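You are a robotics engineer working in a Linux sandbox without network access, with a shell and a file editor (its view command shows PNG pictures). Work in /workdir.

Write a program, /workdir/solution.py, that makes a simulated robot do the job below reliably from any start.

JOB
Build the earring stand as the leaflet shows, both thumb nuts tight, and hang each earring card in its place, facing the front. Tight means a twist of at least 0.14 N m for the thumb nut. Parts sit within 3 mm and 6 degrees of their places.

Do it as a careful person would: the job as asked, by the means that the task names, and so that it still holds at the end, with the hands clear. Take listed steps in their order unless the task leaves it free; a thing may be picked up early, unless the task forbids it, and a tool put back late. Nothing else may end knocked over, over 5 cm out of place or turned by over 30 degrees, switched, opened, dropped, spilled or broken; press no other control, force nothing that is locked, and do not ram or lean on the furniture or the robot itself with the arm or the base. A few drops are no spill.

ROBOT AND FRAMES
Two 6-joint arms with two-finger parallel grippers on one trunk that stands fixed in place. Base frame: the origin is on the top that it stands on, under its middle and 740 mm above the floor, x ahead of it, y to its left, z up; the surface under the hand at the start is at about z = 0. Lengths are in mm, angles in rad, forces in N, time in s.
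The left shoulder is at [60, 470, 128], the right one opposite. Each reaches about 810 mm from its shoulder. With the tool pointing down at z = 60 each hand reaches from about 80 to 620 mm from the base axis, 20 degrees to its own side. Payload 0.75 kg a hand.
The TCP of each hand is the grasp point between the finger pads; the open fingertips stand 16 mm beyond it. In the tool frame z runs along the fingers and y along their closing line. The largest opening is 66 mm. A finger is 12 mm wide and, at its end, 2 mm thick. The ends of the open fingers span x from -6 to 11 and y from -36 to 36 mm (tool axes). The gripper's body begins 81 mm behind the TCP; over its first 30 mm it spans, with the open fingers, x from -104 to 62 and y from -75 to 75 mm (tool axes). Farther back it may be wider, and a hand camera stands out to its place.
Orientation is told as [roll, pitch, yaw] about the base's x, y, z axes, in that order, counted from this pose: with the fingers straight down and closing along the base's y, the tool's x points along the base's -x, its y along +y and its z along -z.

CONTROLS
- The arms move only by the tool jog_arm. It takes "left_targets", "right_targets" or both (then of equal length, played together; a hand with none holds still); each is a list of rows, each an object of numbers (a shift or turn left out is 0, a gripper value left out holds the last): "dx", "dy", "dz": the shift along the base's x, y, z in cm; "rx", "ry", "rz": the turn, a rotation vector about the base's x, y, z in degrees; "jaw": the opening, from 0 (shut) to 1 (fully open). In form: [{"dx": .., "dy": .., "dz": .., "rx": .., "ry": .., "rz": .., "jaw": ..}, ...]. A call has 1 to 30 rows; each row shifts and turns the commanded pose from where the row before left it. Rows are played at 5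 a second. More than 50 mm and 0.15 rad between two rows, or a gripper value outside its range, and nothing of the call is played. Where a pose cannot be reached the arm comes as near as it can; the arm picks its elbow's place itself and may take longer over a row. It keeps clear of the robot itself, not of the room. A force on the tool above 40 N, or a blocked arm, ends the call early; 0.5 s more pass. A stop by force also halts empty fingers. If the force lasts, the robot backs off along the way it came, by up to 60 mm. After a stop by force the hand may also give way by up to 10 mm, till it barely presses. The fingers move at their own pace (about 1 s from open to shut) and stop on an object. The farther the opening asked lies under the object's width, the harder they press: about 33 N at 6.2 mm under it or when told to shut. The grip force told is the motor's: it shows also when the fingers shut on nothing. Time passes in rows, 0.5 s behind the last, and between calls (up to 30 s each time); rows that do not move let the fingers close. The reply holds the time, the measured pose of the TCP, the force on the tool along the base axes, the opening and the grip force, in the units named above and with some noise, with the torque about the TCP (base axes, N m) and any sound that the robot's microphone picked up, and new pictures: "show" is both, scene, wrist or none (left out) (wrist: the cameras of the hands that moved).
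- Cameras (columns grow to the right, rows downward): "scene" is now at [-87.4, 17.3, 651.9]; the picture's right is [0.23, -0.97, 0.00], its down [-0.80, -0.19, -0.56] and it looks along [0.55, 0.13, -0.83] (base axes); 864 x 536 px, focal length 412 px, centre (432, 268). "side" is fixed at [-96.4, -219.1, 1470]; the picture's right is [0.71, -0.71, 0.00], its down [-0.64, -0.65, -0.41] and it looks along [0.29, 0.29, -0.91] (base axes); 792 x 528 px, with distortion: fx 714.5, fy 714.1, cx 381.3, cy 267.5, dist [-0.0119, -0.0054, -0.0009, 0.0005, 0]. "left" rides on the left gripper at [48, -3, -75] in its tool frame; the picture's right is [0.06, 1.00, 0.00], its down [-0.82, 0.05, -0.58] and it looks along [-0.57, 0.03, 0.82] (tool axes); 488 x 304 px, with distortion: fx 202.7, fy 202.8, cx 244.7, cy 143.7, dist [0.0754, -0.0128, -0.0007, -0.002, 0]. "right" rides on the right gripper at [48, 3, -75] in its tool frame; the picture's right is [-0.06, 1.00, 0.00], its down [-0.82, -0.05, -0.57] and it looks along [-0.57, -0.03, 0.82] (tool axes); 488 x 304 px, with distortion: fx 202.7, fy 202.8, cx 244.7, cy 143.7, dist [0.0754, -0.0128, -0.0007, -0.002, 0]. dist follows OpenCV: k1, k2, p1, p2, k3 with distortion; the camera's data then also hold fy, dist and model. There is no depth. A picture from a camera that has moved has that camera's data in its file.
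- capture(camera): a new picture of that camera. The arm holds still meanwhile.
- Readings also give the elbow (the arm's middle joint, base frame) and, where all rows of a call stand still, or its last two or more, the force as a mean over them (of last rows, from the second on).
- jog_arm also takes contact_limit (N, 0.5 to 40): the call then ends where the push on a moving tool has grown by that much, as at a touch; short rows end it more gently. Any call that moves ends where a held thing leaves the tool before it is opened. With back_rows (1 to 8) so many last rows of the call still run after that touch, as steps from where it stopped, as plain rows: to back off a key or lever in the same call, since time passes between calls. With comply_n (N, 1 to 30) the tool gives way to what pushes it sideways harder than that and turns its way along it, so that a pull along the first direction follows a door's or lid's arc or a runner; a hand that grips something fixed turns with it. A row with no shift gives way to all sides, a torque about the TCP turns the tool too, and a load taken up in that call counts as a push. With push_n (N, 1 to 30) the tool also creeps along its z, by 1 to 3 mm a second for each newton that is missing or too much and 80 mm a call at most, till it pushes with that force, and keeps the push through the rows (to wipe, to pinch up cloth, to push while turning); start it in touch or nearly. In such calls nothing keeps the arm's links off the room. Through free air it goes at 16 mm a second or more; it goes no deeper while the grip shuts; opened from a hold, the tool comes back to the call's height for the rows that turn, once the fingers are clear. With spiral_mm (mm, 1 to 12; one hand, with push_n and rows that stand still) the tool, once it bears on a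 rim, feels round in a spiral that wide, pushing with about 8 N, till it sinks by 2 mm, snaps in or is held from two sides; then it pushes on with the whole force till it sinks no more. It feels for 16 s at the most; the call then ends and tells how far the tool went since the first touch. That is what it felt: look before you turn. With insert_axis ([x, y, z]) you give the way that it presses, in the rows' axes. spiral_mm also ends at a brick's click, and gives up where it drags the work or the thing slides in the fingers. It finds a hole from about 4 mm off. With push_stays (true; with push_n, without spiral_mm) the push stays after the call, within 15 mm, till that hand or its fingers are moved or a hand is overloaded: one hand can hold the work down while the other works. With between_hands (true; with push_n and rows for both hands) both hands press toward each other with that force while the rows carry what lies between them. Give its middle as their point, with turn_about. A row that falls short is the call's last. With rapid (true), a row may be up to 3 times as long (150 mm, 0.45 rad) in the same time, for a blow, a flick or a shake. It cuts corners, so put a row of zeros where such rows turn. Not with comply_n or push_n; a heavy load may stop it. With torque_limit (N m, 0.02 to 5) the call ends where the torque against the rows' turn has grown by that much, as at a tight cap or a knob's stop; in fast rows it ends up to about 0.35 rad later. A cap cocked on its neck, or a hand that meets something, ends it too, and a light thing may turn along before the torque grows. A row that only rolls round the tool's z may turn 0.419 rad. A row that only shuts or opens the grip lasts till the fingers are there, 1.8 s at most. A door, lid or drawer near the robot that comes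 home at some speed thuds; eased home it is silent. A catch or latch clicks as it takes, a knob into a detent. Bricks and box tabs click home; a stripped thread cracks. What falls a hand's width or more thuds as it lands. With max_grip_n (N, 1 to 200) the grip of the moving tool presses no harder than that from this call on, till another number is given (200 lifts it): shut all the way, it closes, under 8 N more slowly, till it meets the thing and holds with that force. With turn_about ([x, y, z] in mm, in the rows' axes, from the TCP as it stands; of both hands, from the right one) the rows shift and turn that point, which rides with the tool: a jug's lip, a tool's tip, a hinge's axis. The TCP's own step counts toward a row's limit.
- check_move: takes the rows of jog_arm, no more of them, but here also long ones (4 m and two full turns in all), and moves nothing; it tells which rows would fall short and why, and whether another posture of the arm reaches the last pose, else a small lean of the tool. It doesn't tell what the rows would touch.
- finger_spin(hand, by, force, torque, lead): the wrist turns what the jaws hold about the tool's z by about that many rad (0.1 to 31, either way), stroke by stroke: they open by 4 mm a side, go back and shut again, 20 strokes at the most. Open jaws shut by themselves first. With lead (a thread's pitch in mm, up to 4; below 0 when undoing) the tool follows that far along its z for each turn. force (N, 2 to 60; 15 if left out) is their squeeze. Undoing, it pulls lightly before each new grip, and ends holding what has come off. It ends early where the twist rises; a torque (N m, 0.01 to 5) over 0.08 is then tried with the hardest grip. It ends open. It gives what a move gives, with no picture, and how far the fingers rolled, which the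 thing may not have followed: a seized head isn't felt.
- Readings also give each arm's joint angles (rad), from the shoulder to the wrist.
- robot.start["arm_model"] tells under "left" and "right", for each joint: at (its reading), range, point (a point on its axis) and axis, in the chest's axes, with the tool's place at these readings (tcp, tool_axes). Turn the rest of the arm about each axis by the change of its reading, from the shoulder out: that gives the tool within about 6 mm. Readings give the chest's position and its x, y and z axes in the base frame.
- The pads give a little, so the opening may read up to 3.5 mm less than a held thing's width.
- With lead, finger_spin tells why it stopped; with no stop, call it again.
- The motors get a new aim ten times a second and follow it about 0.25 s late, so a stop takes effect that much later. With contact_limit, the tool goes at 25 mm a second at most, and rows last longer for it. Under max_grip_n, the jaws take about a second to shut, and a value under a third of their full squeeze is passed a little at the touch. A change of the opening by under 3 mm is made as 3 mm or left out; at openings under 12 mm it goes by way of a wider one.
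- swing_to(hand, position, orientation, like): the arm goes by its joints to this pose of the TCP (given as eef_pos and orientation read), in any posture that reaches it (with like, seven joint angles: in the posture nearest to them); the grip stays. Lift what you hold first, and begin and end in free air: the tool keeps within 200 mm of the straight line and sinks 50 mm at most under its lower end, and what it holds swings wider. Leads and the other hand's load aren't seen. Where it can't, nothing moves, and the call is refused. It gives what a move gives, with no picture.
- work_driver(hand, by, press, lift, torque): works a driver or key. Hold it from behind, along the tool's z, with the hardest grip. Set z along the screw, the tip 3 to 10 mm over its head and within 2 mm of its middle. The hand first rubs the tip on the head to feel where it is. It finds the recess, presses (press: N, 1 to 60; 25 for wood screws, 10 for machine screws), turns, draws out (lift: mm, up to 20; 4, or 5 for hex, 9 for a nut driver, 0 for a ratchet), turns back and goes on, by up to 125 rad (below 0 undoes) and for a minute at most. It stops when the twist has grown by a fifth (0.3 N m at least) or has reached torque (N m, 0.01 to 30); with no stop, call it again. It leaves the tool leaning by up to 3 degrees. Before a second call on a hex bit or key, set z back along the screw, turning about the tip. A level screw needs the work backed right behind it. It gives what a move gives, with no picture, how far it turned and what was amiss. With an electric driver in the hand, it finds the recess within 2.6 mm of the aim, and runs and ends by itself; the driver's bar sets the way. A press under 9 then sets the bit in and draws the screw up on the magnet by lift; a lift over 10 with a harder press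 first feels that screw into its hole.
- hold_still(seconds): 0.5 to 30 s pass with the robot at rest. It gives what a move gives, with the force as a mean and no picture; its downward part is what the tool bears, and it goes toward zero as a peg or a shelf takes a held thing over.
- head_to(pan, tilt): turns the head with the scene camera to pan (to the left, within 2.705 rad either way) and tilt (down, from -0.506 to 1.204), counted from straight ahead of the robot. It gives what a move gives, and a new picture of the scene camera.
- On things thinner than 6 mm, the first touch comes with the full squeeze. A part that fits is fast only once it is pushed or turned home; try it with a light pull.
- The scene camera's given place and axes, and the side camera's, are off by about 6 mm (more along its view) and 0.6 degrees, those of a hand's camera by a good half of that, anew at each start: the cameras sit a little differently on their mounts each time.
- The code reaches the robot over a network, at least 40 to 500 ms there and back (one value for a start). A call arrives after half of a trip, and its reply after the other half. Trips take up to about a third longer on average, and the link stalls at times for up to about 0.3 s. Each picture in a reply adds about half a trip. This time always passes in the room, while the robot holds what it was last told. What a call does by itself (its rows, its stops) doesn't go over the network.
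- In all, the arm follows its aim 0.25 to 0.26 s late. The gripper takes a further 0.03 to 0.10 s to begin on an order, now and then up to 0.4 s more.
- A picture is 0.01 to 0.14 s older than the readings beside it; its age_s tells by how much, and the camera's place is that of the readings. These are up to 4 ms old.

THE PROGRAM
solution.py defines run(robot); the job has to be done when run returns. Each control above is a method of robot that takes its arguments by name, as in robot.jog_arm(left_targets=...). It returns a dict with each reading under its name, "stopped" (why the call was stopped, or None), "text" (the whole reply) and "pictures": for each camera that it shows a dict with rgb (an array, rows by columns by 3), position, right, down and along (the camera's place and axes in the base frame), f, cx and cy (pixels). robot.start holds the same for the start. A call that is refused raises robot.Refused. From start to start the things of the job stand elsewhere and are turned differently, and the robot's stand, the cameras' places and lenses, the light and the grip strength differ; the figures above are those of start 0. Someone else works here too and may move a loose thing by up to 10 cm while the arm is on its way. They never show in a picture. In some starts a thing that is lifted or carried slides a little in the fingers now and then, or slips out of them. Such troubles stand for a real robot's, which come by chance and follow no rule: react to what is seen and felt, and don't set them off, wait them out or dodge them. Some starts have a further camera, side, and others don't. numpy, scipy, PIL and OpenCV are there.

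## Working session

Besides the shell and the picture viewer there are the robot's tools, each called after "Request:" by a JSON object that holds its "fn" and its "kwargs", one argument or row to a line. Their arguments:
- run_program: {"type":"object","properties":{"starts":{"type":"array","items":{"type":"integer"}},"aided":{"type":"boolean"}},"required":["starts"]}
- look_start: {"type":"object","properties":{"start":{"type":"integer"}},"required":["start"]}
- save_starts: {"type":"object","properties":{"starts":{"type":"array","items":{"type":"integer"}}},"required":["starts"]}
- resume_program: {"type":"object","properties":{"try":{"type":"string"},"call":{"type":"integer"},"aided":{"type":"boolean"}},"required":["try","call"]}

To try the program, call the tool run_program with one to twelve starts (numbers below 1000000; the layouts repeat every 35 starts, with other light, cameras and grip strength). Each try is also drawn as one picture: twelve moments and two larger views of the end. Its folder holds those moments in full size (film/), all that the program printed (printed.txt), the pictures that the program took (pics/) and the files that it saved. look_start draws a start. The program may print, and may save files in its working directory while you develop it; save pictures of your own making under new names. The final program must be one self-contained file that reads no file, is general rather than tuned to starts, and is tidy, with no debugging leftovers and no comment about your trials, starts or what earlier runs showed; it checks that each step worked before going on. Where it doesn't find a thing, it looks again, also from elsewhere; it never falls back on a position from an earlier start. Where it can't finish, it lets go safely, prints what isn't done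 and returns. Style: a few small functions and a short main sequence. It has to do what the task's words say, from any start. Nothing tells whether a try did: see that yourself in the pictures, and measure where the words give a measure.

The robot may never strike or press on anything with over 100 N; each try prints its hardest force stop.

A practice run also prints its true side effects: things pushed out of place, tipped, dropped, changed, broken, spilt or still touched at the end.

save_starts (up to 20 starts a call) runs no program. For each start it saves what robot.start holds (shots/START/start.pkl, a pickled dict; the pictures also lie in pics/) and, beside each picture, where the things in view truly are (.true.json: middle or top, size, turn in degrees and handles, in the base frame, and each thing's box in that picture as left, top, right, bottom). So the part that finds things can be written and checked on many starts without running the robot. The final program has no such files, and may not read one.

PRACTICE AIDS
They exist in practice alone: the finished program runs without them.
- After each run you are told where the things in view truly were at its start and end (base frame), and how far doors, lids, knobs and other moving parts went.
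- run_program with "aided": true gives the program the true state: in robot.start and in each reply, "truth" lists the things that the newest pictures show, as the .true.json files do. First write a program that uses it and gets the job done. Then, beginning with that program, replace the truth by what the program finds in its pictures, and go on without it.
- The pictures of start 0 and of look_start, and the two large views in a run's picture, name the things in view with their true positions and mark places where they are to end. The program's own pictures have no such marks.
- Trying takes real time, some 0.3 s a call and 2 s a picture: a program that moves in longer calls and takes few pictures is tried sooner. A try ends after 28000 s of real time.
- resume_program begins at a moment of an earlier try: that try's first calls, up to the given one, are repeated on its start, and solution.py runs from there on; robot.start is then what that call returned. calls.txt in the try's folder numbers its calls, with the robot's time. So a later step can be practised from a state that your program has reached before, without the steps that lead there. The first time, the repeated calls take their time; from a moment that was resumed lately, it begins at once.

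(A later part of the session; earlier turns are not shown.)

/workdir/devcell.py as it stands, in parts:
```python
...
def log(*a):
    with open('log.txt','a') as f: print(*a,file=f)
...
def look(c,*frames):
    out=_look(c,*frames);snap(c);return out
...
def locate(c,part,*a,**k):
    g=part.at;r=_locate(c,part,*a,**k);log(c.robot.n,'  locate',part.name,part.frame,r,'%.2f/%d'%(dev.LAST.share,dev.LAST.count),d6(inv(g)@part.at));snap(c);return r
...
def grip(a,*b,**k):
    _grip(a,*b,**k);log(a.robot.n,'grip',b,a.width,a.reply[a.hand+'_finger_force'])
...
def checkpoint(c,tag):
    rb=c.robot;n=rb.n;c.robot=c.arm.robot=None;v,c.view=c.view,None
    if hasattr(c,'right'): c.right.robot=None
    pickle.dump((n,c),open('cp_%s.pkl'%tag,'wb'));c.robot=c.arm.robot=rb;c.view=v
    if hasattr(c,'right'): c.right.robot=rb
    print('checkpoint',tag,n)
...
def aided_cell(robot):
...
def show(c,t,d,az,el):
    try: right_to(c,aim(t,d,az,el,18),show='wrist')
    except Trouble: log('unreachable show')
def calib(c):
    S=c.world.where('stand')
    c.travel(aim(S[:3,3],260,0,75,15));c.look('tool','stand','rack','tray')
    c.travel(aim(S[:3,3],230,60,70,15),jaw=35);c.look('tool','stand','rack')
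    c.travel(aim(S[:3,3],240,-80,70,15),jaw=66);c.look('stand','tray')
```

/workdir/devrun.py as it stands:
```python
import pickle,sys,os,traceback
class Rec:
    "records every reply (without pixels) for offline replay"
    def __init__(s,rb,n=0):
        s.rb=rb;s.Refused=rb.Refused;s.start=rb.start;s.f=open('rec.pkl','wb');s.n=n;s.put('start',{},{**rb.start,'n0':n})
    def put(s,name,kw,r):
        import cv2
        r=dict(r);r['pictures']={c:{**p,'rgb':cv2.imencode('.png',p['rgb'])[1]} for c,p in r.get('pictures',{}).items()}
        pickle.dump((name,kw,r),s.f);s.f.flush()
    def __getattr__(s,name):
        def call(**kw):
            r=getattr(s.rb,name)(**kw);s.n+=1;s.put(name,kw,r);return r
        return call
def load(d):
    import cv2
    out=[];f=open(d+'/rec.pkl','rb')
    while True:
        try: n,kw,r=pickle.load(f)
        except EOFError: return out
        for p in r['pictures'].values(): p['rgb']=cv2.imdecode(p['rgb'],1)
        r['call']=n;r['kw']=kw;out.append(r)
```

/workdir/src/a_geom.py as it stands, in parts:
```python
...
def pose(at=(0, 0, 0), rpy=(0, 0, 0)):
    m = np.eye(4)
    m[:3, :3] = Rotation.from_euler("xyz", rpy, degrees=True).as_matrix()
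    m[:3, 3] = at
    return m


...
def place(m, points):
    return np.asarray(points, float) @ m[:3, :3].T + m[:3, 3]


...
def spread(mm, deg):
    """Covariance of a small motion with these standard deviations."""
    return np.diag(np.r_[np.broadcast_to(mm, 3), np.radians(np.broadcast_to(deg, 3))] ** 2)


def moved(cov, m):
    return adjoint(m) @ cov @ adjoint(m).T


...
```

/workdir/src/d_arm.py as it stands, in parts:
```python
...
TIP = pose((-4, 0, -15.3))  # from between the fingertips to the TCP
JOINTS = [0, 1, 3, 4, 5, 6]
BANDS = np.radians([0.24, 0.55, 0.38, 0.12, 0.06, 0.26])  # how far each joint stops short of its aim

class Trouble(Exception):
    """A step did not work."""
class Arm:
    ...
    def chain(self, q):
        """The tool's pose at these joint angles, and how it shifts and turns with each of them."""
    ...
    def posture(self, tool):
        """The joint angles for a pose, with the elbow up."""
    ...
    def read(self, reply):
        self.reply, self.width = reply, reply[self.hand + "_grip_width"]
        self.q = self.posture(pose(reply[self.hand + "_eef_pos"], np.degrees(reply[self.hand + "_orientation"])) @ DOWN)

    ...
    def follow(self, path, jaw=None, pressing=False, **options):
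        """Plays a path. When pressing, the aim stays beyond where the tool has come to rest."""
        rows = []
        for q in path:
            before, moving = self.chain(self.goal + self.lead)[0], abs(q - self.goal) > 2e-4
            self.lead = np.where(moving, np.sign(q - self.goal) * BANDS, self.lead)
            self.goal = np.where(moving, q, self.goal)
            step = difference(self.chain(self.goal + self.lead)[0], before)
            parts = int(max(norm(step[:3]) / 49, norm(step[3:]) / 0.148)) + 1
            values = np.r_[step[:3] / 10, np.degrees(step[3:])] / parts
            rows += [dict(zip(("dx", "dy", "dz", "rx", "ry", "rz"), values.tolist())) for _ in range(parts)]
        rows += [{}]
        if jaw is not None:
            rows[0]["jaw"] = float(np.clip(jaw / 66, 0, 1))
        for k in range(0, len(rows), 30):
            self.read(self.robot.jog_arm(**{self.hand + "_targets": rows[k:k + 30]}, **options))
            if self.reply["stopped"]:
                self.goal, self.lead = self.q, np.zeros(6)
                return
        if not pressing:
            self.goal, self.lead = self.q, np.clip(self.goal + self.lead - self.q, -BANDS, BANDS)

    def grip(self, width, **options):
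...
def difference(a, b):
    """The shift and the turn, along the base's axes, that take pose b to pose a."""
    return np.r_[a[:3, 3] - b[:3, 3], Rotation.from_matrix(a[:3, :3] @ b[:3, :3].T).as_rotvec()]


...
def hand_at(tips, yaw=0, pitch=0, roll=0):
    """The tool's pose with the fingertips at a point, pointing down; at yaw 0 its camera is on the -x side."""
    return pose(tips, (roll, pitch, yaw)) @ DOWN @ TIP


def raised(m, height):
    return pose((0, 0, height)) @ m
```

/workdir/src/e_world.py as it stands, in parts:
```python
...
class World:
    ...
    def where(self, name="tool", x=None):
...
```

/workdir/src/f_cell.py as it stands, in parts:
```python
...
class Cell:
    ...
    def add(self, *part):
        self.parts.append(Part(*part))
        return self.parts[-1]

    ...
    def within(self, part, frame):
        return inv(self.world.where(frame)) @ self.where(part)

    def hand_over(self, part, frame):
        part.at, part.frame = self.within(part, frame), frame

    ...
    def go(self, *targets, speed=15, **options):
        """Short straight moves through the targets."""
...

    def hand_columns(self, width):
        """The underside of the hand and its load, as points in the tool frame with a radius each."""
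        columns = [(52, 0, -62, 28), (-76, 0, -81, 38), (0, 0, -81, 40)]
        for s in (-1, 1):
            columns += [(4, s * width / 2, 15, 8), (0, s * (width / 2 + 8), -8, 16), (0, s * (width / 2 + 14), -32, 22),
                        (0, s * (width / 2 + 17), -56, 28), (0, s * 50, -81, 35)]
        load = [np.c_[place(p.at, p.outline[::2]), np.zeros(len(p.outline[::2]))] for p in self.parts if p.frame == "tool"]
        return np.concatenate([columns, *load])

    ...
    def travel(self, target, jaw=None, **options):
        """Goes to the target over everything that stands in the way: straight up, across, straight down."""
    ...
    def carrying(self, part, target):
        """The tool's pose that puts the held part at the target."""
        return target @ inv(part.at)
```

```bash
cd /workdir && cat fr1.py; cat > fr2.py <<'E'
from dev import *
from devrun import load
def series(d):
    L=load(d)
    class R: start=L[0]
    a=Arm(R,'left');C=a.chain(a.q)[0];out=[];qc0=a.q.copy();q0=a.q.copy();dirn=np.zeros(6)
    for i,r in enumerate(L):
        if r['call']!='jog_arm' or 'left_targets' not in r['kw']: continue
        qc=qc0
        for row in r['kw']['left_targets']:
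            v=np.array([row.get(k,0) for k in ('dx','dy','dz','rx','ry','rz')])
            C=C.copy();C[:3,3]+=v[:3]*10;C[:3,:3]=Rotation.from_rotvec(np.radians(v[3:])).as_matrix()@C[:3,:3]
            qn=a.posture(C);dq=qn-qc;dirn=np.where(abs(dq)>1e-4,np.sign(dq),dirn);qc=qn
        a.read(r);out.append((i,qc,a.q.copy(),a.q-q0,dirn.copy(),r['left_force'],a.width));qc0=qc;q0=a.q.copy()
    return out
if __name__=='__main__':
    for i,qc,q,dq,dirn,F,w in series(glob.glob('runs/%s_*'%sys.argv[1])[0])[:int(sys.argv[2])]:
        print('%3d'%i,' | '.join('%6.2f %5.2f'%(a,b) for a,b in zip(np.degrees(dq),np.degrees(qc-q))),'Fz',F[2])
E
python3 fr2.py 014 70
```

```text
from dev import *
from devrun import load
def series(d,hand='left'):
    L=load(d)
    class R: start=L[0]
    a=Arm(R,hand);C=a.chain(a.q)[0];qc=a.q.copy();out=[];dirn=np.zeros(6)
    for i,r in enumerate(L[1:],1):
        rows=r['kw'].get(hand+'_targets',[]);q0=a.q.copy();c0=qc.copy();tr=[]
        for w in rows:
            v=np.array([w.get(k,0) for k in ('dx','dy','dz','rx','ry','rz')])
            C=C.copy();C[:3,3]+=v[:3]*10;C[:3,:3]=Rotation.from_rotvec(np.radians(v[3:])).as_matrix()@C[:3,:3];qc=a.solve(C,qc);tr.append(qc)
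        if r['call']=='capture': continue
        a.read(r)
        out.append(dict(i=i,call=r['call'],t=r['time'],q=a.q.copy(),qc=qc.copy(),dq=a.q-q0,dc=qc-c0,n=len(rows),F=np.array(r[hand+'_force']),w=a.width,tr=np.array(tr),raw=np.array(r[hand+'_joint angles'])[JOINTS]))
    return a,out
if __name__=='__main__':
    a,S=series('runs/010_start0')
    np.set_printoptions(precision=2,linewidth=200)
    for s in S[16:66]: print(s['i'],s['call'][:3],s['n'],s['t'],'dq',np.degrees(s['dq']),'r',np.degrees(s['qc']-s['q']))
  1  18.91  0.06 |  18.25  0.11 |   1.77  0.44 |   0.03  0.21 | -20.22 -0.49 |  19.28 -0.16 Fz 0.4
  3   2.33 -0.07 |   7.57 -0.15 |  -3.74  0.56 |  -5.43  0.74 |   1.70 -0.62 |  60.67 -0.05 Fz 0.4
  5  -9.81 -0.04 |  -8.61 -0.90 |   9.31  0.19 |   9.42 -0.51 |  -5.35 -0.45 | -151.74 -0.23 Fz 0.2
  7 -39.08  0.31 | -15.58  0.97 |  26.36 -0.36 |  -4.24 -0.57 | -12.65 -0.22 |  44.29  1.02 Fz 0.3
  9   1.32  0.56 |   3.92  0.69 |   3.62 -0.06 |  -0.03 -0.58 |  -7.65 -0.41 |   1.78  0.89 Fz 0.4
 10   0.04  0.52 |  -0.10  0.79 |   0.33 -0.40 |  -0.14 -0.44 |  -0.29 -0.12 |   0.23  0.66 Fz 3.1
 11   0.06  0.71 |  -3.24 -0.06 |  -3.18 -1.01 |  -0.10 -0.66 |   6.48 -0.23 |   0.35  0.92 Fz -2.4
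 12  54.74  0.01 |  25.55  0.41 | -30.42 -1.30 |  -3.57  0.14 |   7.39  0.33 |  52.89 -0.23 Fz -0.6
 14  -0.12 -0.40 |   3.76  0.37 |  -4.22 -1.38 |   1.20  0.38 |   0.44  0.32 |  -1.00 -0.72 Fz -1.5
 15  -0.02 -0.44 |   0.86  0.24 |   0.76 -0.25 |   0.22  0.36 |  -1.59 -0.12 |  -0.43 -0.70 Fz 0.4
 16  -0.00 -0.43 |   0.29  0.54 |   0.99 -0.47 |  -0.12  0.21 |  -1.71  0.24 |   0.12 -0.22 Fz 2.2
 17   0.01 -0.44 |  -0.05  1.12 |   0.38 -0.22 |   0.04  0.14 |  -0.66 -0.27 |   0.13 -0.29 Fz 13.9
 18  -0.13 -0.46 |  -5.25 -0.77 |   2.74 -0.50 |   0.23  0.24 |   3.01  0.31 |  -0.35 -0.81 Fz 0.0
 20  -0.30 -0.43 |   3.68  0.66 |  -5.31 -1.78 |   0.71  0.42 |   1.35  0.72 |  -0.61 -0.75 Fz -1.2
 21   0.01  0.03 |   1.17  0.48 |   0.34 -0.68 |  -0.15  0.58 |  -1.17  0.24 |   0.16 -0.33 Fz 1.0
 22   0.01  0.02 |   0.57  0.46 |   0.67 -0.56 |  -0.06  0.37 |  -1.20  0.09 |   0.01 -0.28 Fz 1.3
 23   0.19 -0.17 |   0.22  0.75 |   0.66 -0.56 |  -0.07  0.43 |  -0.99 -0.08 |   0.13 -0.37 Fz 3.9
 24  -0.37 -0.57 |  -5.96 -0.55 |   2.77 -0.67 |   0.36  0.38 |   3.06  0.35 |  -0.60 -0.72 Fz -0.6
 26  -0.14 -0.60 |   3.78  0.51 |  -4.02 -1.46 |   0.07  0.49 |   0.14  0.34 |  -0.17 -0.75 Fz -0.8
 27  -0.33 -0.31 |   0.62  0.60 |   0.55 -0.11 |   0.14  0.36 |  -1.43 -0.24 |   0.05 -0.22 Fz 5.5
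 28   0.12 -0.42 |   0.55  0.60 |   0.84 -0.17 |   0.10  0.02 |  -1.61  0.01 |   0.00 -0.17 Fz 4.0
 29  -0.07 -0.42 |  -4.89 -0.85 |   2.94 -0.42 |   0.02  0.30 |   2.48  0.11 |  -0.31 -0.54 Fz -0.1
 31   1.10  0.07 |   2.92  0.37 |  -3.02 -1.42 |  -2.79  0.26 |  -1.69  0.30 |   2.06 -0.13 Fz 0.1
 32   0.07  0.20 |   0.38  0.84 |   0.78 -0.55 |  -0.35  0.54 |  -1.81  0.38 |   0.30 -0.08 Fz 4.7
 33  -0.04  0.24 |   0.07  1.34 |   0.16  0.08 |  -0.14  0.62 |  -0.54 -0.44 |   0.05 -0.01 Fz 15.3
 34   0.12 -0.31 |  -4.44 -0.93 |   3.32 -0.10 |   0.78  0.19 |   1.74  0.31 |  -0.28 -0.40 Fz -1.4
 36   1.87  0.06 |   2.45  0.25 |  -1.51 -1.19 |  -3.93  0.26 |  -2.06  0.06 |   3.79 -0.13 Fz -0.7
 37   0.09 -0.51 |   0.89  0.22 |   0.41 -0.09 |  -0.30  0.42 |  -1.58 -0.31 |   0.63 -0.38 Fz -0.2
 38  -0.02 -0.49 |   0.57  0.24 |   0.75 -0.06 |  -0.03  0.33 |  -1.30 -0.37 |   0.05 -0.20 Fz 0.8
 39   0.01 -0.50 |   0.44  0.35 |   0.58  0.00 |  -0.06  0.29 |  -1.11 -0.44 |   0.40 -0.39 Fz 3.9
 40  -0.41 -0.30 |  -5.84 -0.82 |   2.19 -0.23 |   0.40  0.24 |   3.36  0.10 |  -1.15 -0.13 Fz -1.0
 42   0.21 -0.02 |   4.15  0.34 |  -4.33 -1.16 |  -0.13  0.58 |   0.75  0.08 |   0.74 -0.35 Fz -1.3
 43  -0.18 -0.30 |   0.84  0.35 |   0.73 -0.18 |   0.29  0.32 |  -1.87 -0.04 |   0.06 -0.11 Fz 0.5
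 44   0.04 -0.35 |   0.59  0.35 |   0.73 -0.14 |  -0.15  0.12 |  -1.24 -0.16 |  -0.01  0.13 Fz 3.5
 45   0.19 -0.53 |   0.21  0.69 |   0.63 -0.12 |  -0.15  0.17 |  -1.01 -0.33 |   0.25  0.08 Fz 3.3
 46  -0.41 -0.18 |  -5.55 -0.92 |   2.21 -0.15 |   0.51  0.08 |   3.36  0.05 |  -1.50  0.05 Fz -0.9
 48   0.24  0.19 |   3.91  0.27 |  -4.12 -1.20 |  -0.38  0.05 |   0.23  0.24 |   0.04 -0.81 Fz -2.0
 49   0.20  0.12 |   0.49  0.62 |   0.47 -0.08 |  -0.50  0.36 |  -1.34 -0.30 |  -0.41 -0.40 Fz 3.6
 50   0.09  0.03 |  -0.10  1.31 |   0.50  0.19 |  -0.58  0.81 |  -1.08 -0.58 |   0.44 -0.08 Fz 16.4
 51  -0.05 -0.41 |  -4.72 -0.58 |   3.56 -0.53 |   0.57  0.38 |   1.99  0.20 |   0.30 -0.03 Fz -0.2
 53   1.77  0.12 |   3.57  0.53 |  -3.03 -1.55 |  -3.98  0.05 |  -1.75  0.37 |   4.12 -0.00 Fz -0.2
 54   0.11  0.05 |   0.93  0.65 |  -0.01 -0.04 |  -0.50  0.24 |  -1.05 -0.25 |   0.64 -0.06 Fz 4.8
 55  -0.00  0.05 |  -0.03  1.29 |   0.45  0.27 |  -0.50  0.54 |  -1.02 -0.56 |   0.13  0.18 Fz 14.5
 56   0.07 -0.14 |  -5.03 -0.69 |   3.95 -0.33 |   0.68  0.24 |   1.84  0.08 |  -0.39 -0.24 Fz -0.4
 58   2.03 -0.18 |   3.06  0.42 |  -2.00 -1.21 |  -4.42  0.13 |  -1.33 -0.17 |   4.47 -0.29 Fz -0.7
 59  -0.10 -0.55 |   1.10  0.18 |   0.65 -0.16 |  -0.55  0.31 |  -1.86 -0.34 |   0.65 -0.24 Fz 1.7
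 60  -0.07 -0.48 |   0.40  0.43 |   0.81 -0.24 |  -0.23  0.25 |  -1.39 -0.26 |   0.48 -0.21 Fz 1.4
 61  -0.01 -0.47 |   0.44  0.59 |   0.58 -0.20 |  -0.28  0.26 |  -1.10 -0.31 |   0.30 -0.05 Fz 3.8
 62  -0.17  0.03 |  -5.71 -0.80 |   1.78 -0.12 |   0.83  0.31 |   3.50  0.10 |  -1.40 -0.34 Fz -1.1
 64  -0.18 -0.54 |   3.86  0.26 |  -3.81 -1.11 |   0.31  0.52 |   0.54  0.06 |   0.48 -0.36 Fz -1.4
 65  -0.02 -0.69 |   0.44  0.65 |   0.66 -0.16 |  -0.24  0.39 |  -1.58 -0.31 |   0.62 -0.31 Fz 3.5
 66   0.02 -0.71 |   0.36  0.93 |   0.60 -0.02 |  -0.04  0.15 |  -1.03 -0.61 |   0.17  0.02 Fz 7.2
 67  -0.22  0.07 |  -5.17 -0.70 |   3.01 -0.15 |   0.78  0.15 |   1.76 -0.04 |  -2.32 -0.14 Fz -1.0
 69   0.10  0.16 |   4.10  0.34 |  -3.90 -1.11 |  -0.34 -0.05 |  -0.06  0.21 |   0.04 -0.02 Fz -0.6
 70   0.50 -0.27 |   0.90  0.31 |   0.75 -0.24 |  -1.07  0.44 |  -1.46 -0.14 |   0.98 -0.24 Fz 0.6
 71   0.14 -0.41 |   0.27  0.69 |   0.47  0.03 |  -0.31  0.45 |  -0.80 -0.66 |   0.28  0.00 Fz 5.9
 72  -0.02 -0.39 |   0.45  0.24 |   0.01  0.02 |   0.07  0.38 |  -0.33 -0.32 |   0.00  0.00 Fz 0.4
 73   0.19 -0.05 |  -2.33 -1.03 |  -3.86 -0.76 |   1.04  0.35 |   6.07 -0.04 |  -2.46 -0.34 Fz -1.5
 75 -70.38  0.16 | -24.30  0.79 |  27.57  0.08 |  20.15 -0.62 |   1.13 -0.59 | -74.10  0.32 Fz 0.5
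 77   0.51  0.38 |   3.69  0.91 |   4.20  0.02 |  -2.56 -0.70 |  -8.70 -0.63 |   1.00  0.88 Fz 0.7
 78   0.02  0.35 |  -0.01  0.93 |   0.18 -0.16 |   0.04 -0.74 |  -0.33 -0.30 |   0.00  0.88 Fz 2.3
 79  -0.01  0.39 |  -3.30  0.03 |  -3.12 -0.94 |  -0.03 -0.68 |   6.42 -0.45 |  -0.06  0.92 Fz -1.5
 80  48.33 -0.15 |   7.37  0.87 |  -7.56 -1.16 |  -4.14 -0.24 |   1.66 -0.13 |  47.29 -0.07 Fz -0.2
 82  -3.90 -0.70 |   0.44  0.71 |   0.69 -0.28 |   0.74  0.43 |  -1.62 -0.14 |  -4.22 -0.77 Fz -0.1
 83  -0.35 -0.59 |   1.11  0.61 |   1.03  0.02 |   0.66  0.35 |  -1.80 -0.56 |  -0.48 -0.92 Fz 0.1
 84  -0.22 -0.36 |   0.52  0.87 |   1.00 -0.14 |   0.07 -0.00 |  -1.92 -0.26 |  -0.08 -0.24 Fz 1.1
 85   0.03 -0.39 |   0.38  1.21 |   0.73 -0.17 |   0.02 -0.07 |  -1.28 -0.41 |  -0.06 -0.11 Fz 6.8
 86   4.13 -0.00 |  -2.85  0.08 |  -3.22 -1.28 |  -0.24  0.03 |   6.14  0.17 |   3.75  0.01 Fz -1.4
 88  -3.83 -0.45 |   1.04  0.84 |  -0.14 -0.20 |   0.58  0.13 |  -0.62 -0.16 |  -3.67 -0.72 Fz 1.4
 89  -0.32 -0.13 |   0.73  1.11 |   0.95  0.39 |   0.01 -0.16 |  -2.19 -0.42 |  -0.67 -0.20 Fz 6.1
```

```bash
cd /workdir && cat > fr3.py <<'E'
from fr2 import *
class R: start=pickle.load(open('shots/0/start.pkl','rb'))
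a=Arm(R,'left')
def torques(q):
    m,J=a.chain(q);ax=J[3:].T
    r,t,P=np.eye(3),np.zeros(3),[]
    for A,p,turn in zip(a.axes,a.points,Rotation.from_rotvec(a.axes*(q-a.zero)[:,None]).as_matrix()):
        P.append(r@p+t);r,t=r@turn,t+r@(p-turn@p)
    P=np.array(P);masses=[(1,.79,P[1]+.7*(P[2]-P[1])),(2,.32,P[2]+.5*(P[3]-P[2])),(3,.41,P[3]+.5*(P[4]-P[3])),(4,.11,P[4]+.4*(P[5]-P[4])),(5,.6,place(m,(-24,0,-100)))]
    return np.array([sum(ax[j]@np.cross((c-P[j])/1000,(0,0,-9.8*w)) for k,w,c in masses if k>=j) for j in range(6)])
from scipy.optimize import least_squares
S=[s for d in sys.argv[1:] for s in series(glob.glob('runs/%s_*'%d)[0]) if abs(s[5][2])<2 and norm(s[3])>.01]
Ji=[inv(a.chain(s[2])[1]) for s in S];TQ=[torques(s[2]) for s in S]
def res(x):
    return np.array([np.degrees(s[1]-s[2]-j@np.r_[x[:3],np.radians(x[3:6])])-x[6:12]*s[4]-x[12:18]*t-x[18:24]*s[4]*abs(t) for s,j,t in zip(S,Ji,TQ)])
big=np.array([abs(np.degrees(s[3]))>.7 for s in S])
r=least_squares(lambda x:np.r_[(res(x)*big).ravel()/.15,x[12:]/.3],np.zeros(24),loss='soft_l1');x=r.x
print(len(S),'cart',x[:6],'\nband',x[6:12],'\nsag',x[12:18],'\nloadband',x[18:]);E=res(x)
print('sd big',[round(1.48*np.median(abs(E[big[:,j],j])),2) for j in range(6)],'n',big.sum(0))
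D=np.array([s[4] for s in S]);Q=abs(np.degrees([s[3] for s in S]))
for lo,hi in ((0,.1),(.1,.3),(.3,.7),(.7,1.5),(1.5,4),(4,10),(10,400)):
    print(lo,hi,' | '.join('%3d %5.2f %4.2f'%(m.sum(),(E*D)[m,j].mean(),(E*D)[m,j].std()) if m.any() else '     -        ' for j in range(6) for m in [(Q[:,j]>=lo)&(Q[:,j]<hi)]))
E
python3 fr3.py 010 011 013 014
```

```text
178 cart [ 2.62  0.16 -4.28  0.49  0.06 -0.15] 
band [0.2  0.23 2.68 0.12 0.05 0.15] 
sag [ 0.   -0.19 -0.13  2.91  1.69  0.08] 
loadband [ 0.    0.07 -0.67  0.04  0.26 -0.01]
sd big [np.float64(0.26), np.float64(0.2), np.float64(0.35), np.float64(0.26), np.float64(0.34), np.float64(0.36)] n [ 63 120 131  53 138  74]
0 0.1  48 -0.02 0.30 |  15 -0.33 0.28 |   7 -0.04 0.30 |  42 -0.04 0.26 |  10  0.04 0.29 |  31  0.01 0.39
0.1 0.3  41  0.02 0.32 |  14 -0.13 0.31 |  14  0.00 0.36 |  38  0.02 0.27 |  11 -0.07 0.30 |  31  0.04 0.50
0.3 0.7  26 -0.08 0.33 |  29 -0.07 0.27 |  26 -0.16 0.32 |  45  0.03 0.26 |  19  0.02 0.31 |  42  0.06 0.46
0.7 1.5  11 -0.16 0.18 |  33 -0.04 0.31 |  32 -0.08 0.43 |  23  0.11 0.24 |  27  0.05 0.28 |  19 -0.04 0.30
1.5 4  18  0.07 0.22 |  45 -0.00 0.29 |  54 -0.06 0.37 |  17 -0.04 0.18 |  49 -0.08 0.31 |  21  0.02 0.33
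4 10  13 -0.02 0.18 |  26 -0.08 0.28 |  26  0.13 0.39 |  11 -0.16 0.32 |  38  0.04 0.31 |   9  0.13 0.44
10 400  21  0.03 0.37 |  16  0.05 0.28 |  19  0.22 0.72 |   2 -0.08 0.00 |  24  0.12 0.40 |  25  0.08 0.42
```

```bash
cd /workdir && cat > fr4.py <<'E'
from fr2 import *
for d,lo,hi in (('014',14,70),('014',82,140),('011',8,200),('010',38,72),('012',8,60)):
    S=[s for s in series(glob.glob('runs/%s_*'%d)[0]) if lo<=s[0]<=hi and abs(s[5][2])<2.2]
    E=np.degrees([s[1]-s[2] for s in S]);D=np.array([s[4] for s in S]);Q=abs(np.degrees([s[3] for s in S]));out=[]
    for j in range(6):
        m=Q[:,j]>.5
        if m.sum()<5: m=Q[:,j]>-1
        A=np.c_[np.ones(m.sum()),D[m,j]];x=np.linalg.lstsq(A,E[m,j],rcond=None)[0];out.append('%2d %5.2f %4.2f sd %4.2f'%(m.sum(),*x,(E[m,j]-A@x).std()))
    print(d,' | '.join(out))
E
python3 fr4.py
```

```text
014 30 -0.21 0.22 sd 0.12 | 29 -0.20 0.56 sd 0.12 | 28 -0.81 0.52 sd 0.19 | 14  0.28 0.05 sd 0.11 | 26  0.16 0.12 sd 0.23 | 15 -0.34 0.12 sd 0.22
014 20 -0.23 0.28 sd 0.17 | 29  0.40 0.47 sd 0.16 | 26 -0.37 0.49 sd 0.19 | 15 -0.04 0.19 sd 0.18 | 30 -0.37 0.16 sd 0.22 | 24 -0.08 0.41 sd 0.27
011 11 -0.06 -0.06 sd 0.16 | 13 -0.52 0.51 sd 0.27 | 13 -0.80 0.19 sd 0.29 |  7  0.36 -0.03 sd 0.06 | 10  0.28 -0.05 sd 0.18 | 13 -0.26 -0.13 sd 0.20
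010 20  0.30 0.21 sd 0.13 | 11 -0.45 0.64 sd 0.08 | 13 -0.47 0.42 sd 0.19 | 20 -0.82 0.13 sd 0.17 | 13 -0.04 0.03 sd 0.24 | 20  0.36 0.19 sd 0.25
012 24  0.10 0.08 sd 0.11 | 24  0.17 0.13 sd 0.26 | 24 -0.39 0.09 sd 0.18 | 24  0.15 0.08 sd 0.09 | 24  0.13 0.07 sd 0.12 | 24 -0.18 0.11 sd 0.15
```

```bash
cd /workdir
python3 - <<'E'
p='src/d_arm.py';s=open(p).read()
s=s.replace("[0.24, 0.55, 0.38, 0.12, 0.06, 0.26]","[0.23, 0.54, 0.48, 0.1, 0.12, 0.22]")
s=s.replace("        rows = []\n        for q in path:","        rows, start = [], self.q\n        for q in path:").replace("abs(q - self.goal) > 2e-4","abs(q - self.goal) > 8e-4")
s=s.replace("""            self.goal, self.lead = self.q, np.clip(self.goal + self.lead - self.q, -BANDS, BANDS)
""","""            missed, share = self.goal - self.q, np.clip(abs(self.q - start).max() / 0.4, 0.4, 0.9)
            self.goal, self.lead = self.q, self.lead + missed - np.clip(share * missed, -0.02, 0.02)
""")
open(p,'w').write(s)
p='src/f_cell.py';s=open(p).read()
s=s.replace('''    def hand_columns(''','''    def settle(self, target, mm, tries=3):
        """Goes to the target, and again until the tool rests within mm of it."""
        for _ in range(tries):
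            self.go(target)
            if norm(difference(target, self.world.where())[:3] * (1, 1, 0.6)) < mm:
                return

    def hand_columns(''')
open(p,'w').write(s)
E
cat > src/h_sides.py <<'E'
# ---------------------------------------------------------------- the steps

SIDE_GRIP = hand_at((0, -37, 42), 90, -4)


def in_hand(part):
    """The doubt of a held part's pose: it can slide and swivel between the pads."""
    return moved(spread((2, 0.4, 2), (0.5, 2.5, 0.7)), inv(part.at) @ inv(TIP))


def take_side(cell, side):
    cell.travel(raised(cell.where(side) @ SIDE_GRIP, 32), jaw=32)
    cell.look("tool", "rack")
    cell.locate(side, spread(1, 1))
    cell.settle(cell.where(side) @ SIDE_GRIP, 2.5)
    cell.arm.grip(0)
    cell.hand_over(side, "tool")
    cell.go(raised(cell.world.where(), 25))


def seat_side(cell, side, x):
    def at(dx, dy, height, turn=0):
        target = pose((x + dx, STUD_Y + dy, TOP + height), (0, 0, turn)) @ pose((0, -STUD_Y, 0))
        return cell.carrying(side, cell.world.where("stand") @ target)

    def height():
        return place(cell.within(side, "stand"), (0, STUD_Y, 0))[2] - TOP

    cell.travel(at(-np.sign(x) * 18, -12, 28))
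    for _ in range(8):
        cell.look("stand")
        cell.locate(side, in_hand(side))
        cell.settle(at(0, 0, 22), 1.2)
        cell.go(at(0, 0, 12), speed=5, pressing=True)
        if height() < 15:
            cell.go(at(0, 0, 5), speed=5, pressing=True)
            if height() > 7:
                cell.go(*[at(0, 0, 5, turn) for turn in (1.5, -1.5, 0)], speed=2, pressing=True)
        if height() < 7:
            cell.go(at(0, 0, -2), speed=5, pressing=True)
            if height() < 2.5:
                break
        cell.go(at(0, 0, 26), at(-np.sign(x) * 18, -12, 28))
    else:
        raise Trouble("a side does not go onto its stud")
    cell.go(at(0, 0, 0), pressing=True)
    cell.arm.grip(24)
    side.frame, side.at = "stand", pose((x, 0, TOP))
    cell.go(raised(cell.world.where(), 30))


E
cat > solution.py <<'E'
import sys; sys.path.insert(0,'/workdir')
from devcell import *
def run(robot):
    c=aided_cell(robot);W=c.world;arm=c.arm
    calib(c)
    for side,X in zip([p for p in c.parts if p.name=='side'],(85,-85)):
        take_side(c,side);seat_side(c,side,X)
    checkpoint(c,'sides')
    nut=c.add('nut',NUT,'table',pose((230,10,0)))
    G=hand_at((-3,0,6),0)
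    c.travel(raised(c.where(nut)@G,50),jaw=45);c.look('tool','stand','tray');c.locate(nut,spread((8,8,1),.1))
    c.go(raised(c.where(nut)@G,18));c.look('tool');c.locate(nut,spread((2,2,1),.1))
    c.settle(c.where(nut)@G,1.2);c.look()
    show(c,c.where(nut)[:3,3],170,75,25)
    for by in (1.5,-1.5,4):
        r=c.robot.finger_spin(hand='left',by=by,lead=0);log(r['text']);arm.read(r);log(np.degrees(arm.q));c.look()
E
```

```text
(no output)
```

Request:
{"fn": "run_program", "kwargs": {
  "starts": [0],
  "aided": true
}}

```text
start 0: the program ran to its end; ended at 78 s after 50 calls; force stops 0; side effects: none; picture: runs/015_start0/film.png
truly, at the start (base frame, mm): earring stand base middle [346.0, 212.0, 18.0], turned -90.0 degrees; stepped side middle [361.0, 518.0, 84.0], turned -87.0 degrees; stepped side middle [363.0, 478.0, 84.0], turned -87.0 degrees; card rail middle [360.0, 364.0, 32.0], turned 3.0 degrees; card rail middle [359.0, 390.0, 32.0], turned 3.0 degrees; card rail middle [358.0, 416.0, 32.0], turned 3.0 degrees; stall sign middle [357.0, 441.0, 45.0], turned 3.0 degrees; earring card middle [436.0, 3.0, 31.0], turned -93.0 degrees; earring card middle [383.0, 62.0, 31.0], turned -93.0 degrees; earring card middle [489.0, -56.0, 31.0], turned -93.0 degrees; earring card middle [378.0, -50.0, 31.0], turned -93.0 degrees; earring card middle [439.0, 59.0, 31.0], turned -93.0 degrees; earring card middle [492.0, 0.0, 31.0], turned -93.0 degrees; earring card middle [433.0, -53.0, 31.0], turned -93.0 degrees; earring card middle [380.0, 6.0, 31.0], turned -93.0 degrees; earring card middle [495.0, 56.0, 31.0], turned -93.0 degrees
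truly, at the end (base frame, mm): earring stand base middle [346.0, 212.0, 18.0], turned -90.0 degrees; stepped side middle [349.0, 297.0, 84.0], turned -90.0 degrees; stepped side middle [348.0, 127.0, 84.0], turned -90.0 degrees; card rail middle [360.0, 364.0, 32.0], turned 3.0 degrees; card rail middle [359.0, 390.0, 32.0], turned 3.0 degrees; card rail middle [358.0, 415.0, 32.0], turned 3.0 degrees; stall sign middle [357.0, 441.0, 45.0], turned 3.0 degrees; earring card middle [436.0, 3.0, 31.0], turned -93.0 degrees; earring card middle [383.0, 62.0, 31.0], turned -93.0 degrees; earring card middle [489.0, -56.0, 31.0], turned -93.0 degrees; earring card middle [378.0, -50.0, 31.0], turned -93.0 degrees; earring card middle [439.0, 59.0, 31.0], turned -93.0 degrees; earring card middle [492.0, 0.0, 31.0], turned -93.0 degrees; earring card middle [433.0, -53.0, 31.0], turned -93.0 degrees; earring card middle [380.0, 6.0, 31.0], turned -93.0 degrees; earring card middle [495.0, 56.0, 31.0], turned -93.0 degrees
checkpoint sides 36
```

```bash
cd /workdir && tail -n +11 runs/015_start0/log.txt | cut -c1-250 | grep -vE '^(right_|chest|head)'
```

```text
6   observe stand 0.94 [-0.38  0.03  0.93] [ 0.01  0.13 -0.06]
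6   observe tray 0.78 [ 0.8  -0.47 -0.35] [ 0.01  0.11 -0.16]
7 l t16 rows 10 [320. 483. 111.] err [-4.89  1.08  2.99] [-0.04  1.   -0.36] F [-0.7, 0.1, -0.2] w 32.0 
8   observe tool 0.81 [-0. -0.  0.] [-0. -0. -0.]
8   observe rack 0.74 [-5.76 -0.04  2.41] [-0.25 -0.12  0.21]
8   locate side rack True 0.69/190 [ 0.08 -0.16  0.3   0.2  -0.09 -0.06]
9 l t18 rows 5 [324. 476.  75.] err [-1.43 -0.15  0.81] [-0.01  0.19  0.25] F [0.3, 0.9, 0.5] w 32.0 
10 grip (0,) 5.1 33.3
11 l t21 rows 4 [323. 476. 101.] err [-0.12 -0.1   2.29] [-0.   -0.18 -0.12] F [-0.7, 0.3, -1.3] w 5.1 
12 l t25 rows 13 [305. 158.  99.] err [ 2.54  1.92 -3.38] [ 0.89  0.12 -0.02] F [-1.3, 1.2, -0.6] w 5.1 
13   observe stand 0.67 [ 0.74  0.61 -0.08] [ 0.28 -0.07 -0.19]
13   locate side tool True 0.74/169 [-0.57 -0.51  0.15 -0.15  0.52  0.44]
14 l t26 rows 3 [314. 141.  95.] err [ 0.3   0.35 -1.  ] [ 0.41 -0.41  0.16] F [-0.9, 2.0, -0.5] w 5.1 
15 l t28 rows 4 [313. 141.  85.] err [-0.94  0.46 -1.21] [ 0.08  0.01 -0.03] F [0.4, -0.4, 0.2] w 5.1 
16 l t30 rows 3 [313. 141.  79.] err [-0.97  0.66 -0.31] [-0.02  0.31  0.08] F [-0.3, -1.1, 0.6] w 5.1 
17 l t31 rows 3 [314. 140.  75.] err [-0.6  -0.03  2.28] [-0.21  0.1   0.24] F [-1.2, 0.5, 9.2] w 5.1 
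18 l t32 rows 1 [314. 140.  75.] err [-0.59  0.27  0.38] [-0.09  0.09  0.25] F [-0.4, -0.2, -0.8] w 5.1 
19 grip (24,) 24.2 0.1
20 l t35 rows 5 [314. 141. 104.] err [ 0.02  0.48 -1.68] [0.19 0.14 0.25] F [1.3, -0.8, -0.4] w 24.2 
21 l t39 rows 14 [320. 511. 110.] err [-2.12 -3.51  4.34] [-1.4   0.17 -0.06] F [-0.7, 0.0, 0.9] w 32.0 
22   observe tool 0.93 [0. 0. 0.] [-0.  0.  0.]
22   observe rack 0.77 [-0.69 -0.77  0.23] [-0.21 -0.18  0.1 ]
22   locate side rack True 0.64/202 [-0.69 -0.1   0.33  0.11  0.59  0.43]
23 l t41 rows 5 [322. 513.  75.] err [-0.84 -1.37  1.41] [-0.18  0.    0.04] F [0.4, 0.2, 1.3] w 32.0 
24 grip (0,) 5.1 32.8
25 l t44 rows 4 [322. 512. 102.] err [-0.63 -1.1   1.84] [-0.12  0.06  0.11] F [0.0, 0.1, -0.9] w 5.1 
26 l t47 rows 10 [300. 292. 100.] err [-2.31  3.84 -3.35] [ 1.   -0.02  0.1 ] F [0.1, 0.7, 0.1] w 5.1 
27   observe stand 0.76 [0.25 0.21 0.09] [ 0.01 -0.06  0.13]
27   locate side tool True 0.73/150 [ 1.04  0.15  0.02  0.02  0.27 -0.04]
28 l t49 rows 3 [315. 306.  98.] err [ 1.9  -0.94  1.02] [-0.15  0.09 -0.24] F [-0.4, -0.6, 1.5] w 5.1 
29 l t50 rows 1 [314. 306.  98.] err [ 1.3  -0.54  1.22] [-0.15  0.09 -0.24] F [2.3, -0.4, -1.2] w 5.1 
30 l t51 rows 1 [314. 307.  99.] err [ 1.4  -0.24  1.62] [-0.17 -0.25  0.39] F [1.7, -1.3, -0.2] w 5.1 
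31 l t53 rows 5 [313. 307.  87.] err [ 0.18 -0.05  0.  ] [0.07 0.08 0.16] F [0.6, -0.8, 0.6] w 5.1 
32 l t54 rows 3 [313. 307.  80.] err [ 0.16 -0.25 -0.51] [0.07 0.08 0.16] F [-0.3, -0.2, 0.3] w 5.1 
33 l t55 rows 3 [312. 306.  75.] err [-0.46 -0.46  1.87] [-0.06 -0.02 -0.01] F [-2.0, 0.2, 11.1] w 5.1 
34 l t56 rows 1 [312. 306.  75.] err [-0.56 -0.55  0.28] [-0.17 -0.02 -0.01] F [1.0, -0.7, -1.8] w 5.1 
35 grip (24,) 24.2 0.2
36 l t60 rows 5 [314. 306. 106.] err [ 1.07 -0.69  0.26] [ 0.12 -0.19  0.12] F [-0.1, 0.2, -1.8] w 24.2 
37 l t62 rows 11 [239.  26.  68.] err [ 1.95  2.69 -5.29] [ 0.64 -0.36 -0.08] F [-1.3, 2.7, 0.2] w 44.9 
38   observe tool 0.93 [-0.  0. -0.] [0. 0. 0.]
38   observe stand 0.94 [ 0.49  1.31 -0.39] [ 0.05 -0.06 -0.1 ]
38   observe tray 0.84 [-0.48  0.2  -0.61] [0.01 0.03 0.08]
38   locate nut table False 0.03/34 [0. 0. 0. 0. 0. 0.]
39 l t65 rows 4 [236.  24.  43.] err [0.23 0.69 0.21] [ 0.36 -0.41 -0.22] F [0.4, -0.5, 1.2] w 44.9 
40   observe tool 0.97 [-0.  0. -0.] [ 0.  0. -0.]
40   locate nut table False 0.04/40 [0. 0. 0. 0. 0. 0.]
41 l t66 rows 3 [235.  24.  25.] err [-1.29  0.66  0.1 ] [-0.14 -0.02  0.08] F [0.0, -0.3, 1.5] w 44.9 
42 l t67 rows 1 [235.  23.  24.] err [-1.19 -0.34 -0.5 ] [0.16 0.14 0.07] F [-0.5, 2.5, -0.1] w 44.9 
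43 l t68 rows 1 [236.  23.  23.] err [ 0.21  0.26 -1.9 ] [ 0.09 -0.09  0.02] F [1.1, -2.9, -0.2] w 44.9 
unreachable show
time: 72.9
left_eef_pos: [237.3, 24.6, 22.0]
left_orientation: [0.059, 0.025, -0.04]
left_force: [0.9, -0.7, -0.4]
left_mean force: [0.72, -1.63, -0.75]
left_torque: [-0.01, 0.0, 0.01]
left_grip_width: 0.0
left_finger_force: 20.2
left_joint angles: [1.192, 0.597, 0.0, 1.391, -0.002, 1.218, 1.15]
left_elbow: [140.0, 268.0, 343.1]
fingers rolled: 0.0
strokes: 0
stopped: the jaws are shut, and hold nothing
[68.3  34.2  79.64 -0.03 69.85 65.94]
time: 75.2
left_eef_pos: [237.3, 24.6, 22.3]
left_orientation: [0.059, 0.025, -0.04]
left_force: [0.6, -1.6, -1.1]
left_mean force: [0.71, -1.66, -0.69]
left_torque: [-0.01, 0.02, -0.03]
left_grip_width: 0.0
left_finger_force: 20.4
left_joint angles: [1.192, 0.595, 0.0, 1.391, -0.002, 1.218, 1.15]
left_elbow: [140.0, 268.0, 343.1]
fingers rolled: 0.0
strokes: 0
stopped: the jaws are shut, and hold nothing
[68.3  34.18 79.62 -0.03 69.89 65.94]
time: 77.5
left_eef_pos: [237.4, 24.7, 22.5]
left_orientation: [0.058, 0.024, -0.04]
left_force: [0.7, -1.9, -0.4]
left_mean force: [0.63, -1.72, -0.34]
left_torque: [0.02, 0.02, 0.01]
left_grip_width: 0.0
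left_finger_force: 20.0
left_joint angles: [1.192, 0.595, 0.0, 1.391, -0.002, 1.218, 1.15]
left_elbow: [140.0, 268.0, 343.1]
fingers rolled: 0.0
strokes: 0
stopped: the jaws are shut, and hold nothing
[68.3  34.1  79.71 -0.06 69.8  65.95]
```

```bash
cd /workdir && python3 ov.py 015 38 40 c=2
```

```text
(no output)
```

View /workdir/v/a.png

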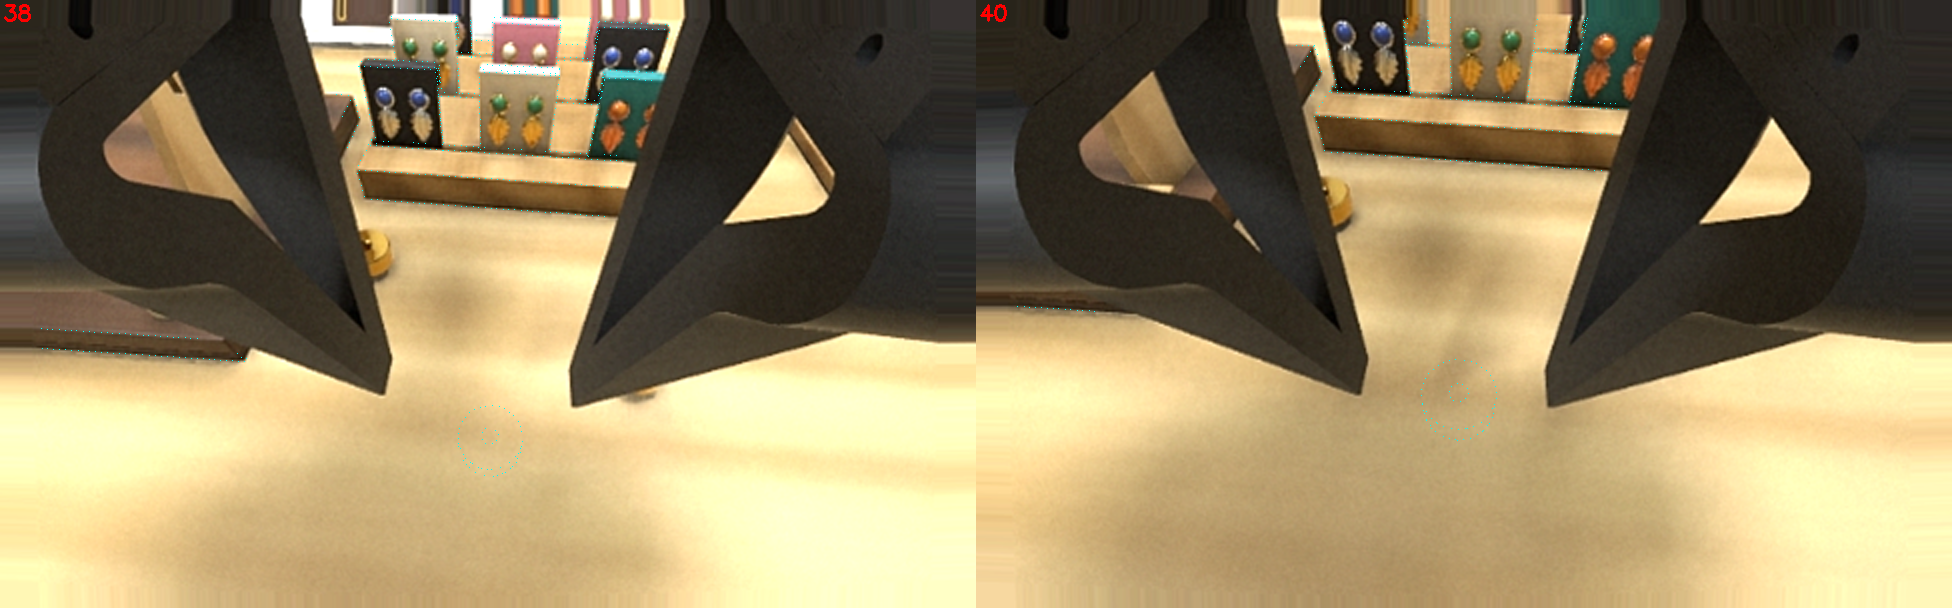

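```bash
cd /workdir && python3 - <<'E'
import pickle,numpy as np
for s in range(35):
    st=pickle.load(open('/workdir/shots/%d/start.pkl'%s,'rb'))
    print(s,np.round(st['left_eef_pos']).astype(int),np.round(np.degrees(st['left_orientation'])).astype(int),np.round(st['right_eef_pos']).astype(int),np.round(np.degrees(st['right_orientation'])).astype(int),st['head pan, tilt'],np.round(st['pictures']['scene']['position']),round(st['pictures']['scene']['f']),st['arm_model']['left']['point'][1],st['chest position'])
E
```

```text
0 [306 354 287] [1 1 0] [ 401 -594  196] [0 1 0] [0.234, 0.972] [-87.  17. 652.] 412 [60.0, 470.0, 0.0] [-0.1, 0.1, 128.0]
1 [366 305 256] [1 1 0] [ 390 -620  202] [1 1 0] [0.3, 0.867] [-82.  24. 660.] 358 [60.0, 470.0, 0.0] [0.1, 0.0, 128.0]
2 [321 423 315] [0 1 0] [ 395 -470  202] [0 1 0] [0.606, 0.895] [-95.  45. 658.] 424 [60.0, 470.0, 0.0] [-0.0, 0.0, 128.0]
3 [289 345 256] [0 1 0] [286   8 210] [-1  1  1] [0.604, 0.843] [-92.  47. 662.] 375 [60.0, 470.0, 0.0] [0.1, -0.1, 128.0]
4 [316 274 238] [1 1 0] [287   1 208] [-1  1  1] [0.387, 0.96] [-90.  28. 653.] 418 [60.0, 470.0, 0.0] [-0.0, 0.2, 128.2]
5 [364 322 262] [1 1 0] [288   2 210] [-1  1  0] [0.288, 0.789] [-78.  24. 667.] 356 [60.0, 470.0, 0.0] [-0.2, -0.1, 128.0]
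6 [298 294 320] [1 1 0] [ 395 -610  202] [1 1 0] [0.278, 0.857] [-81.  22. 661.] 336 [60.0, 470.0, 0.0] [-0.0, 0.2, 128.0]
7 [365 343 263] [0 1 0] [350 -29 208] [-1  1  1] [0.536, 0.801] [-87.  43. 666.] 347 [60.0, 470.0, 0.0] [-0.0, 0.1, 128.2]
8 [302 290 283] [1 1 0] [350 -24 209] [-1  1  1] [0.44, 0.876] [-87.  34. 659.] 374 [60.0, 470.0, 0.0] [0.2, -0.1, 128.0]
9 [349 341 250] [1 1 0] [347 -52 230] [-1  1  1] [0.131, 0.812] [-77.  11. 665.] 389 [60.0, 470.0, 0.0] [0.2, -0.0, 127.9]
10 [320 339 282] [1 1 0] [347 -56 210] [-1  1  1] [0.461, 1.08] [-100.   30.  644.] 344 [60.0, 470.0, 0.0] [-0.0, -0.1, 128.0]
11 [390 454 262] [0 1 0] [285 -28 210] [-1  1  0] [0.52, 0.787] [-86.  42. 667.] 384 [60.0, 470.0, 0.0] [-0.1, 0.1, 127.9]
12 [363 400 234] [0 1 0] [ 395 -470  202] [0 1 0] [0.607, 0.887] [-94.  46. 659.] 370 [60.0, 470.0, 0.0] [0.2, 0.1, 128.0]
13 [300 293 313] [1 1 0] [ 405 -581  198] [0 1 0] [0.237, 0.948] [-86.  18. 654.] 343 [60.0, 470.0, 0.0] [0.0, -0.0, 128.0]
14 [430 357 212] [0 1 0] [ 399 -599  199] [1 1 0] [0.428, 1.021] [-95.  30. 648.] 320 [60.0, 470.0, 0.0] [0.1, -0.1, 127.9]
15 [265 324 328] [1 1 0] [ 395 -470  202] [0 1 0] [0.323, 0.89] [-84.  25. 658.] 360 [60.0, 470.0, 0.0] [-0.1, -0.1, 127.8]
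16 [316 275 327] [1 1 0] [288  -3 209] [-1  1  0] [0.538, 0.777] [-86.  44. 668.] 336 [60.0, 470.0, 0.0] [-0.0, -0.1, 127.8]
17 [265 381 343] [0 1 0] [ 395 -470  203] [0 1 0] [0.408, 1.068] [-98.  27. 645.] 378 [60.0, 470.0, 0.0] [-0.1, -0.1, 127.9]
18 [340 339 276] [1 1 0] [286 -10 209] [-1  1  1] [0.319, 0.85] [-82.  26. 662.] 419 [60.0, 470.0, 0.0] [-0.0, -0.1, 128.1]
19 [322 268 290] [1 1 0] [347 -56 236] [-1  1  0] [0.234, 0.979] [-88.  17. 651.] 335 [60.0, 470.0, 0.0] [-0.2, -0.1, 127.9]
20 [351 288 212] [1 1 0] [286 -15 209] [-1  1  1] [0.394, 0.962] [-90.  29. 653.] 349 [60.0, 470.0, 0.0] [-0.1, -0.1, 128.1]
21 [360 366 272] [0 1 0] [ 395 -469  202] [0 1 1] [0.644, 0.988] [-101.   44.  651.] 321 [60.0, 470.0, 0.0] [0.2, -0.0, 128.0]
22 [311 281 308] [1 1 0] [ 395 -471  202] [0 1 0] [0.447, 0.986] [-94.  32. 651.] 429 [60.0, 470.0, 0.0] [-0.1, 0.0, 128.0]
23 [300 412 297] [0 1 0] [ 395 -469  202] [0 1 0] [0.468, 0.986] [-94.  33. 651.] 339 [60.0, 470.0, 0.0] [-0.0, -0.1, 128.0]
24 [347 462 242] [0 1 0] [ 394 -470  202] [0 1 0] [0.349, 0.977] [-90.  25. 652.] 446 [60.0, 470.0, 0.0] [0.1, 0.2, 128.0]
25 [270 320 333] [1 1 0] [ 394 -471  202] [0 1 0] [0.616, 1.014] [-101.   42.  649.] 348 [60.0, 470.0, 0.0] [-0.0, 0.1, 128.1]
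26 [381 383 292] [0 1 0] [286 -11 208] [-1  1  1] [0.297, 0.819] [-80.  24. 664.] 397 [60.0, 470.0, 0.0] [-0.0, 0.1, 127.9]
27 [407 362 241] [0 1 0] [ 395 -469  202] [0 1 0] [0.494, 0.948] [-93.  36. 654.] 445 [60.0, 470.0, 0.0] [0.0, 0.2, 128.0]
28 [312 279 299] [1 1 0] [350 -37 210] [-1  1  1] [0.396, 0.972] [-91.  29. 652.] 324 [60.0, 470.0, 0.0] [-0.0, 0.0, 127.9]
29 [358 368 280] [1 1 0] [ 396 -471  273] [0 1 0] [0.215, 1.155] [-100.   13.  639.] 329 [60.0, 470.0, 0.0] [-0.1, 0.0, 128.0]
30 [272 319 334] [1 1 0] [ 400 -595  197] [0 1 0] [0.517, 0.871] [-90.  40. 660.] 375 [60.0, 470.0, 0.0] [0.1, -0.0, 128.3]
31 [354 372 264] [0 1 0] [ 395 -470  202] [0 1 0] [0.517, 0.918] [-92.  39. 656.] 413 [60.0, 470.0, 0.0] [-0.0, 0.0, 128.2]
32 [325 305 328] [1 1 0] [287   3 209] [-1  1  1] [0.253, 0.89] [-83.  20. 658.] 347 [60.0, 470.0, 0.0] [0.2, 0.1, 128.1]
33 [304 288 328] [1 1 0] [ 389 -623  199] [1 1 0] [0.234, 0.82] [-79.  19. 664.] 337 [60.0, 470.0, 0.0] [-0.2, -0.0, 127.9]
34 [356 348 240] [1 1 0] [351 -24 209] [-1  1  0] [0.417, 1.019] [-95.  29. 648.] 385 [60.0, 470.0, 0.0] [-0.1, -0.0, 128.0]
```

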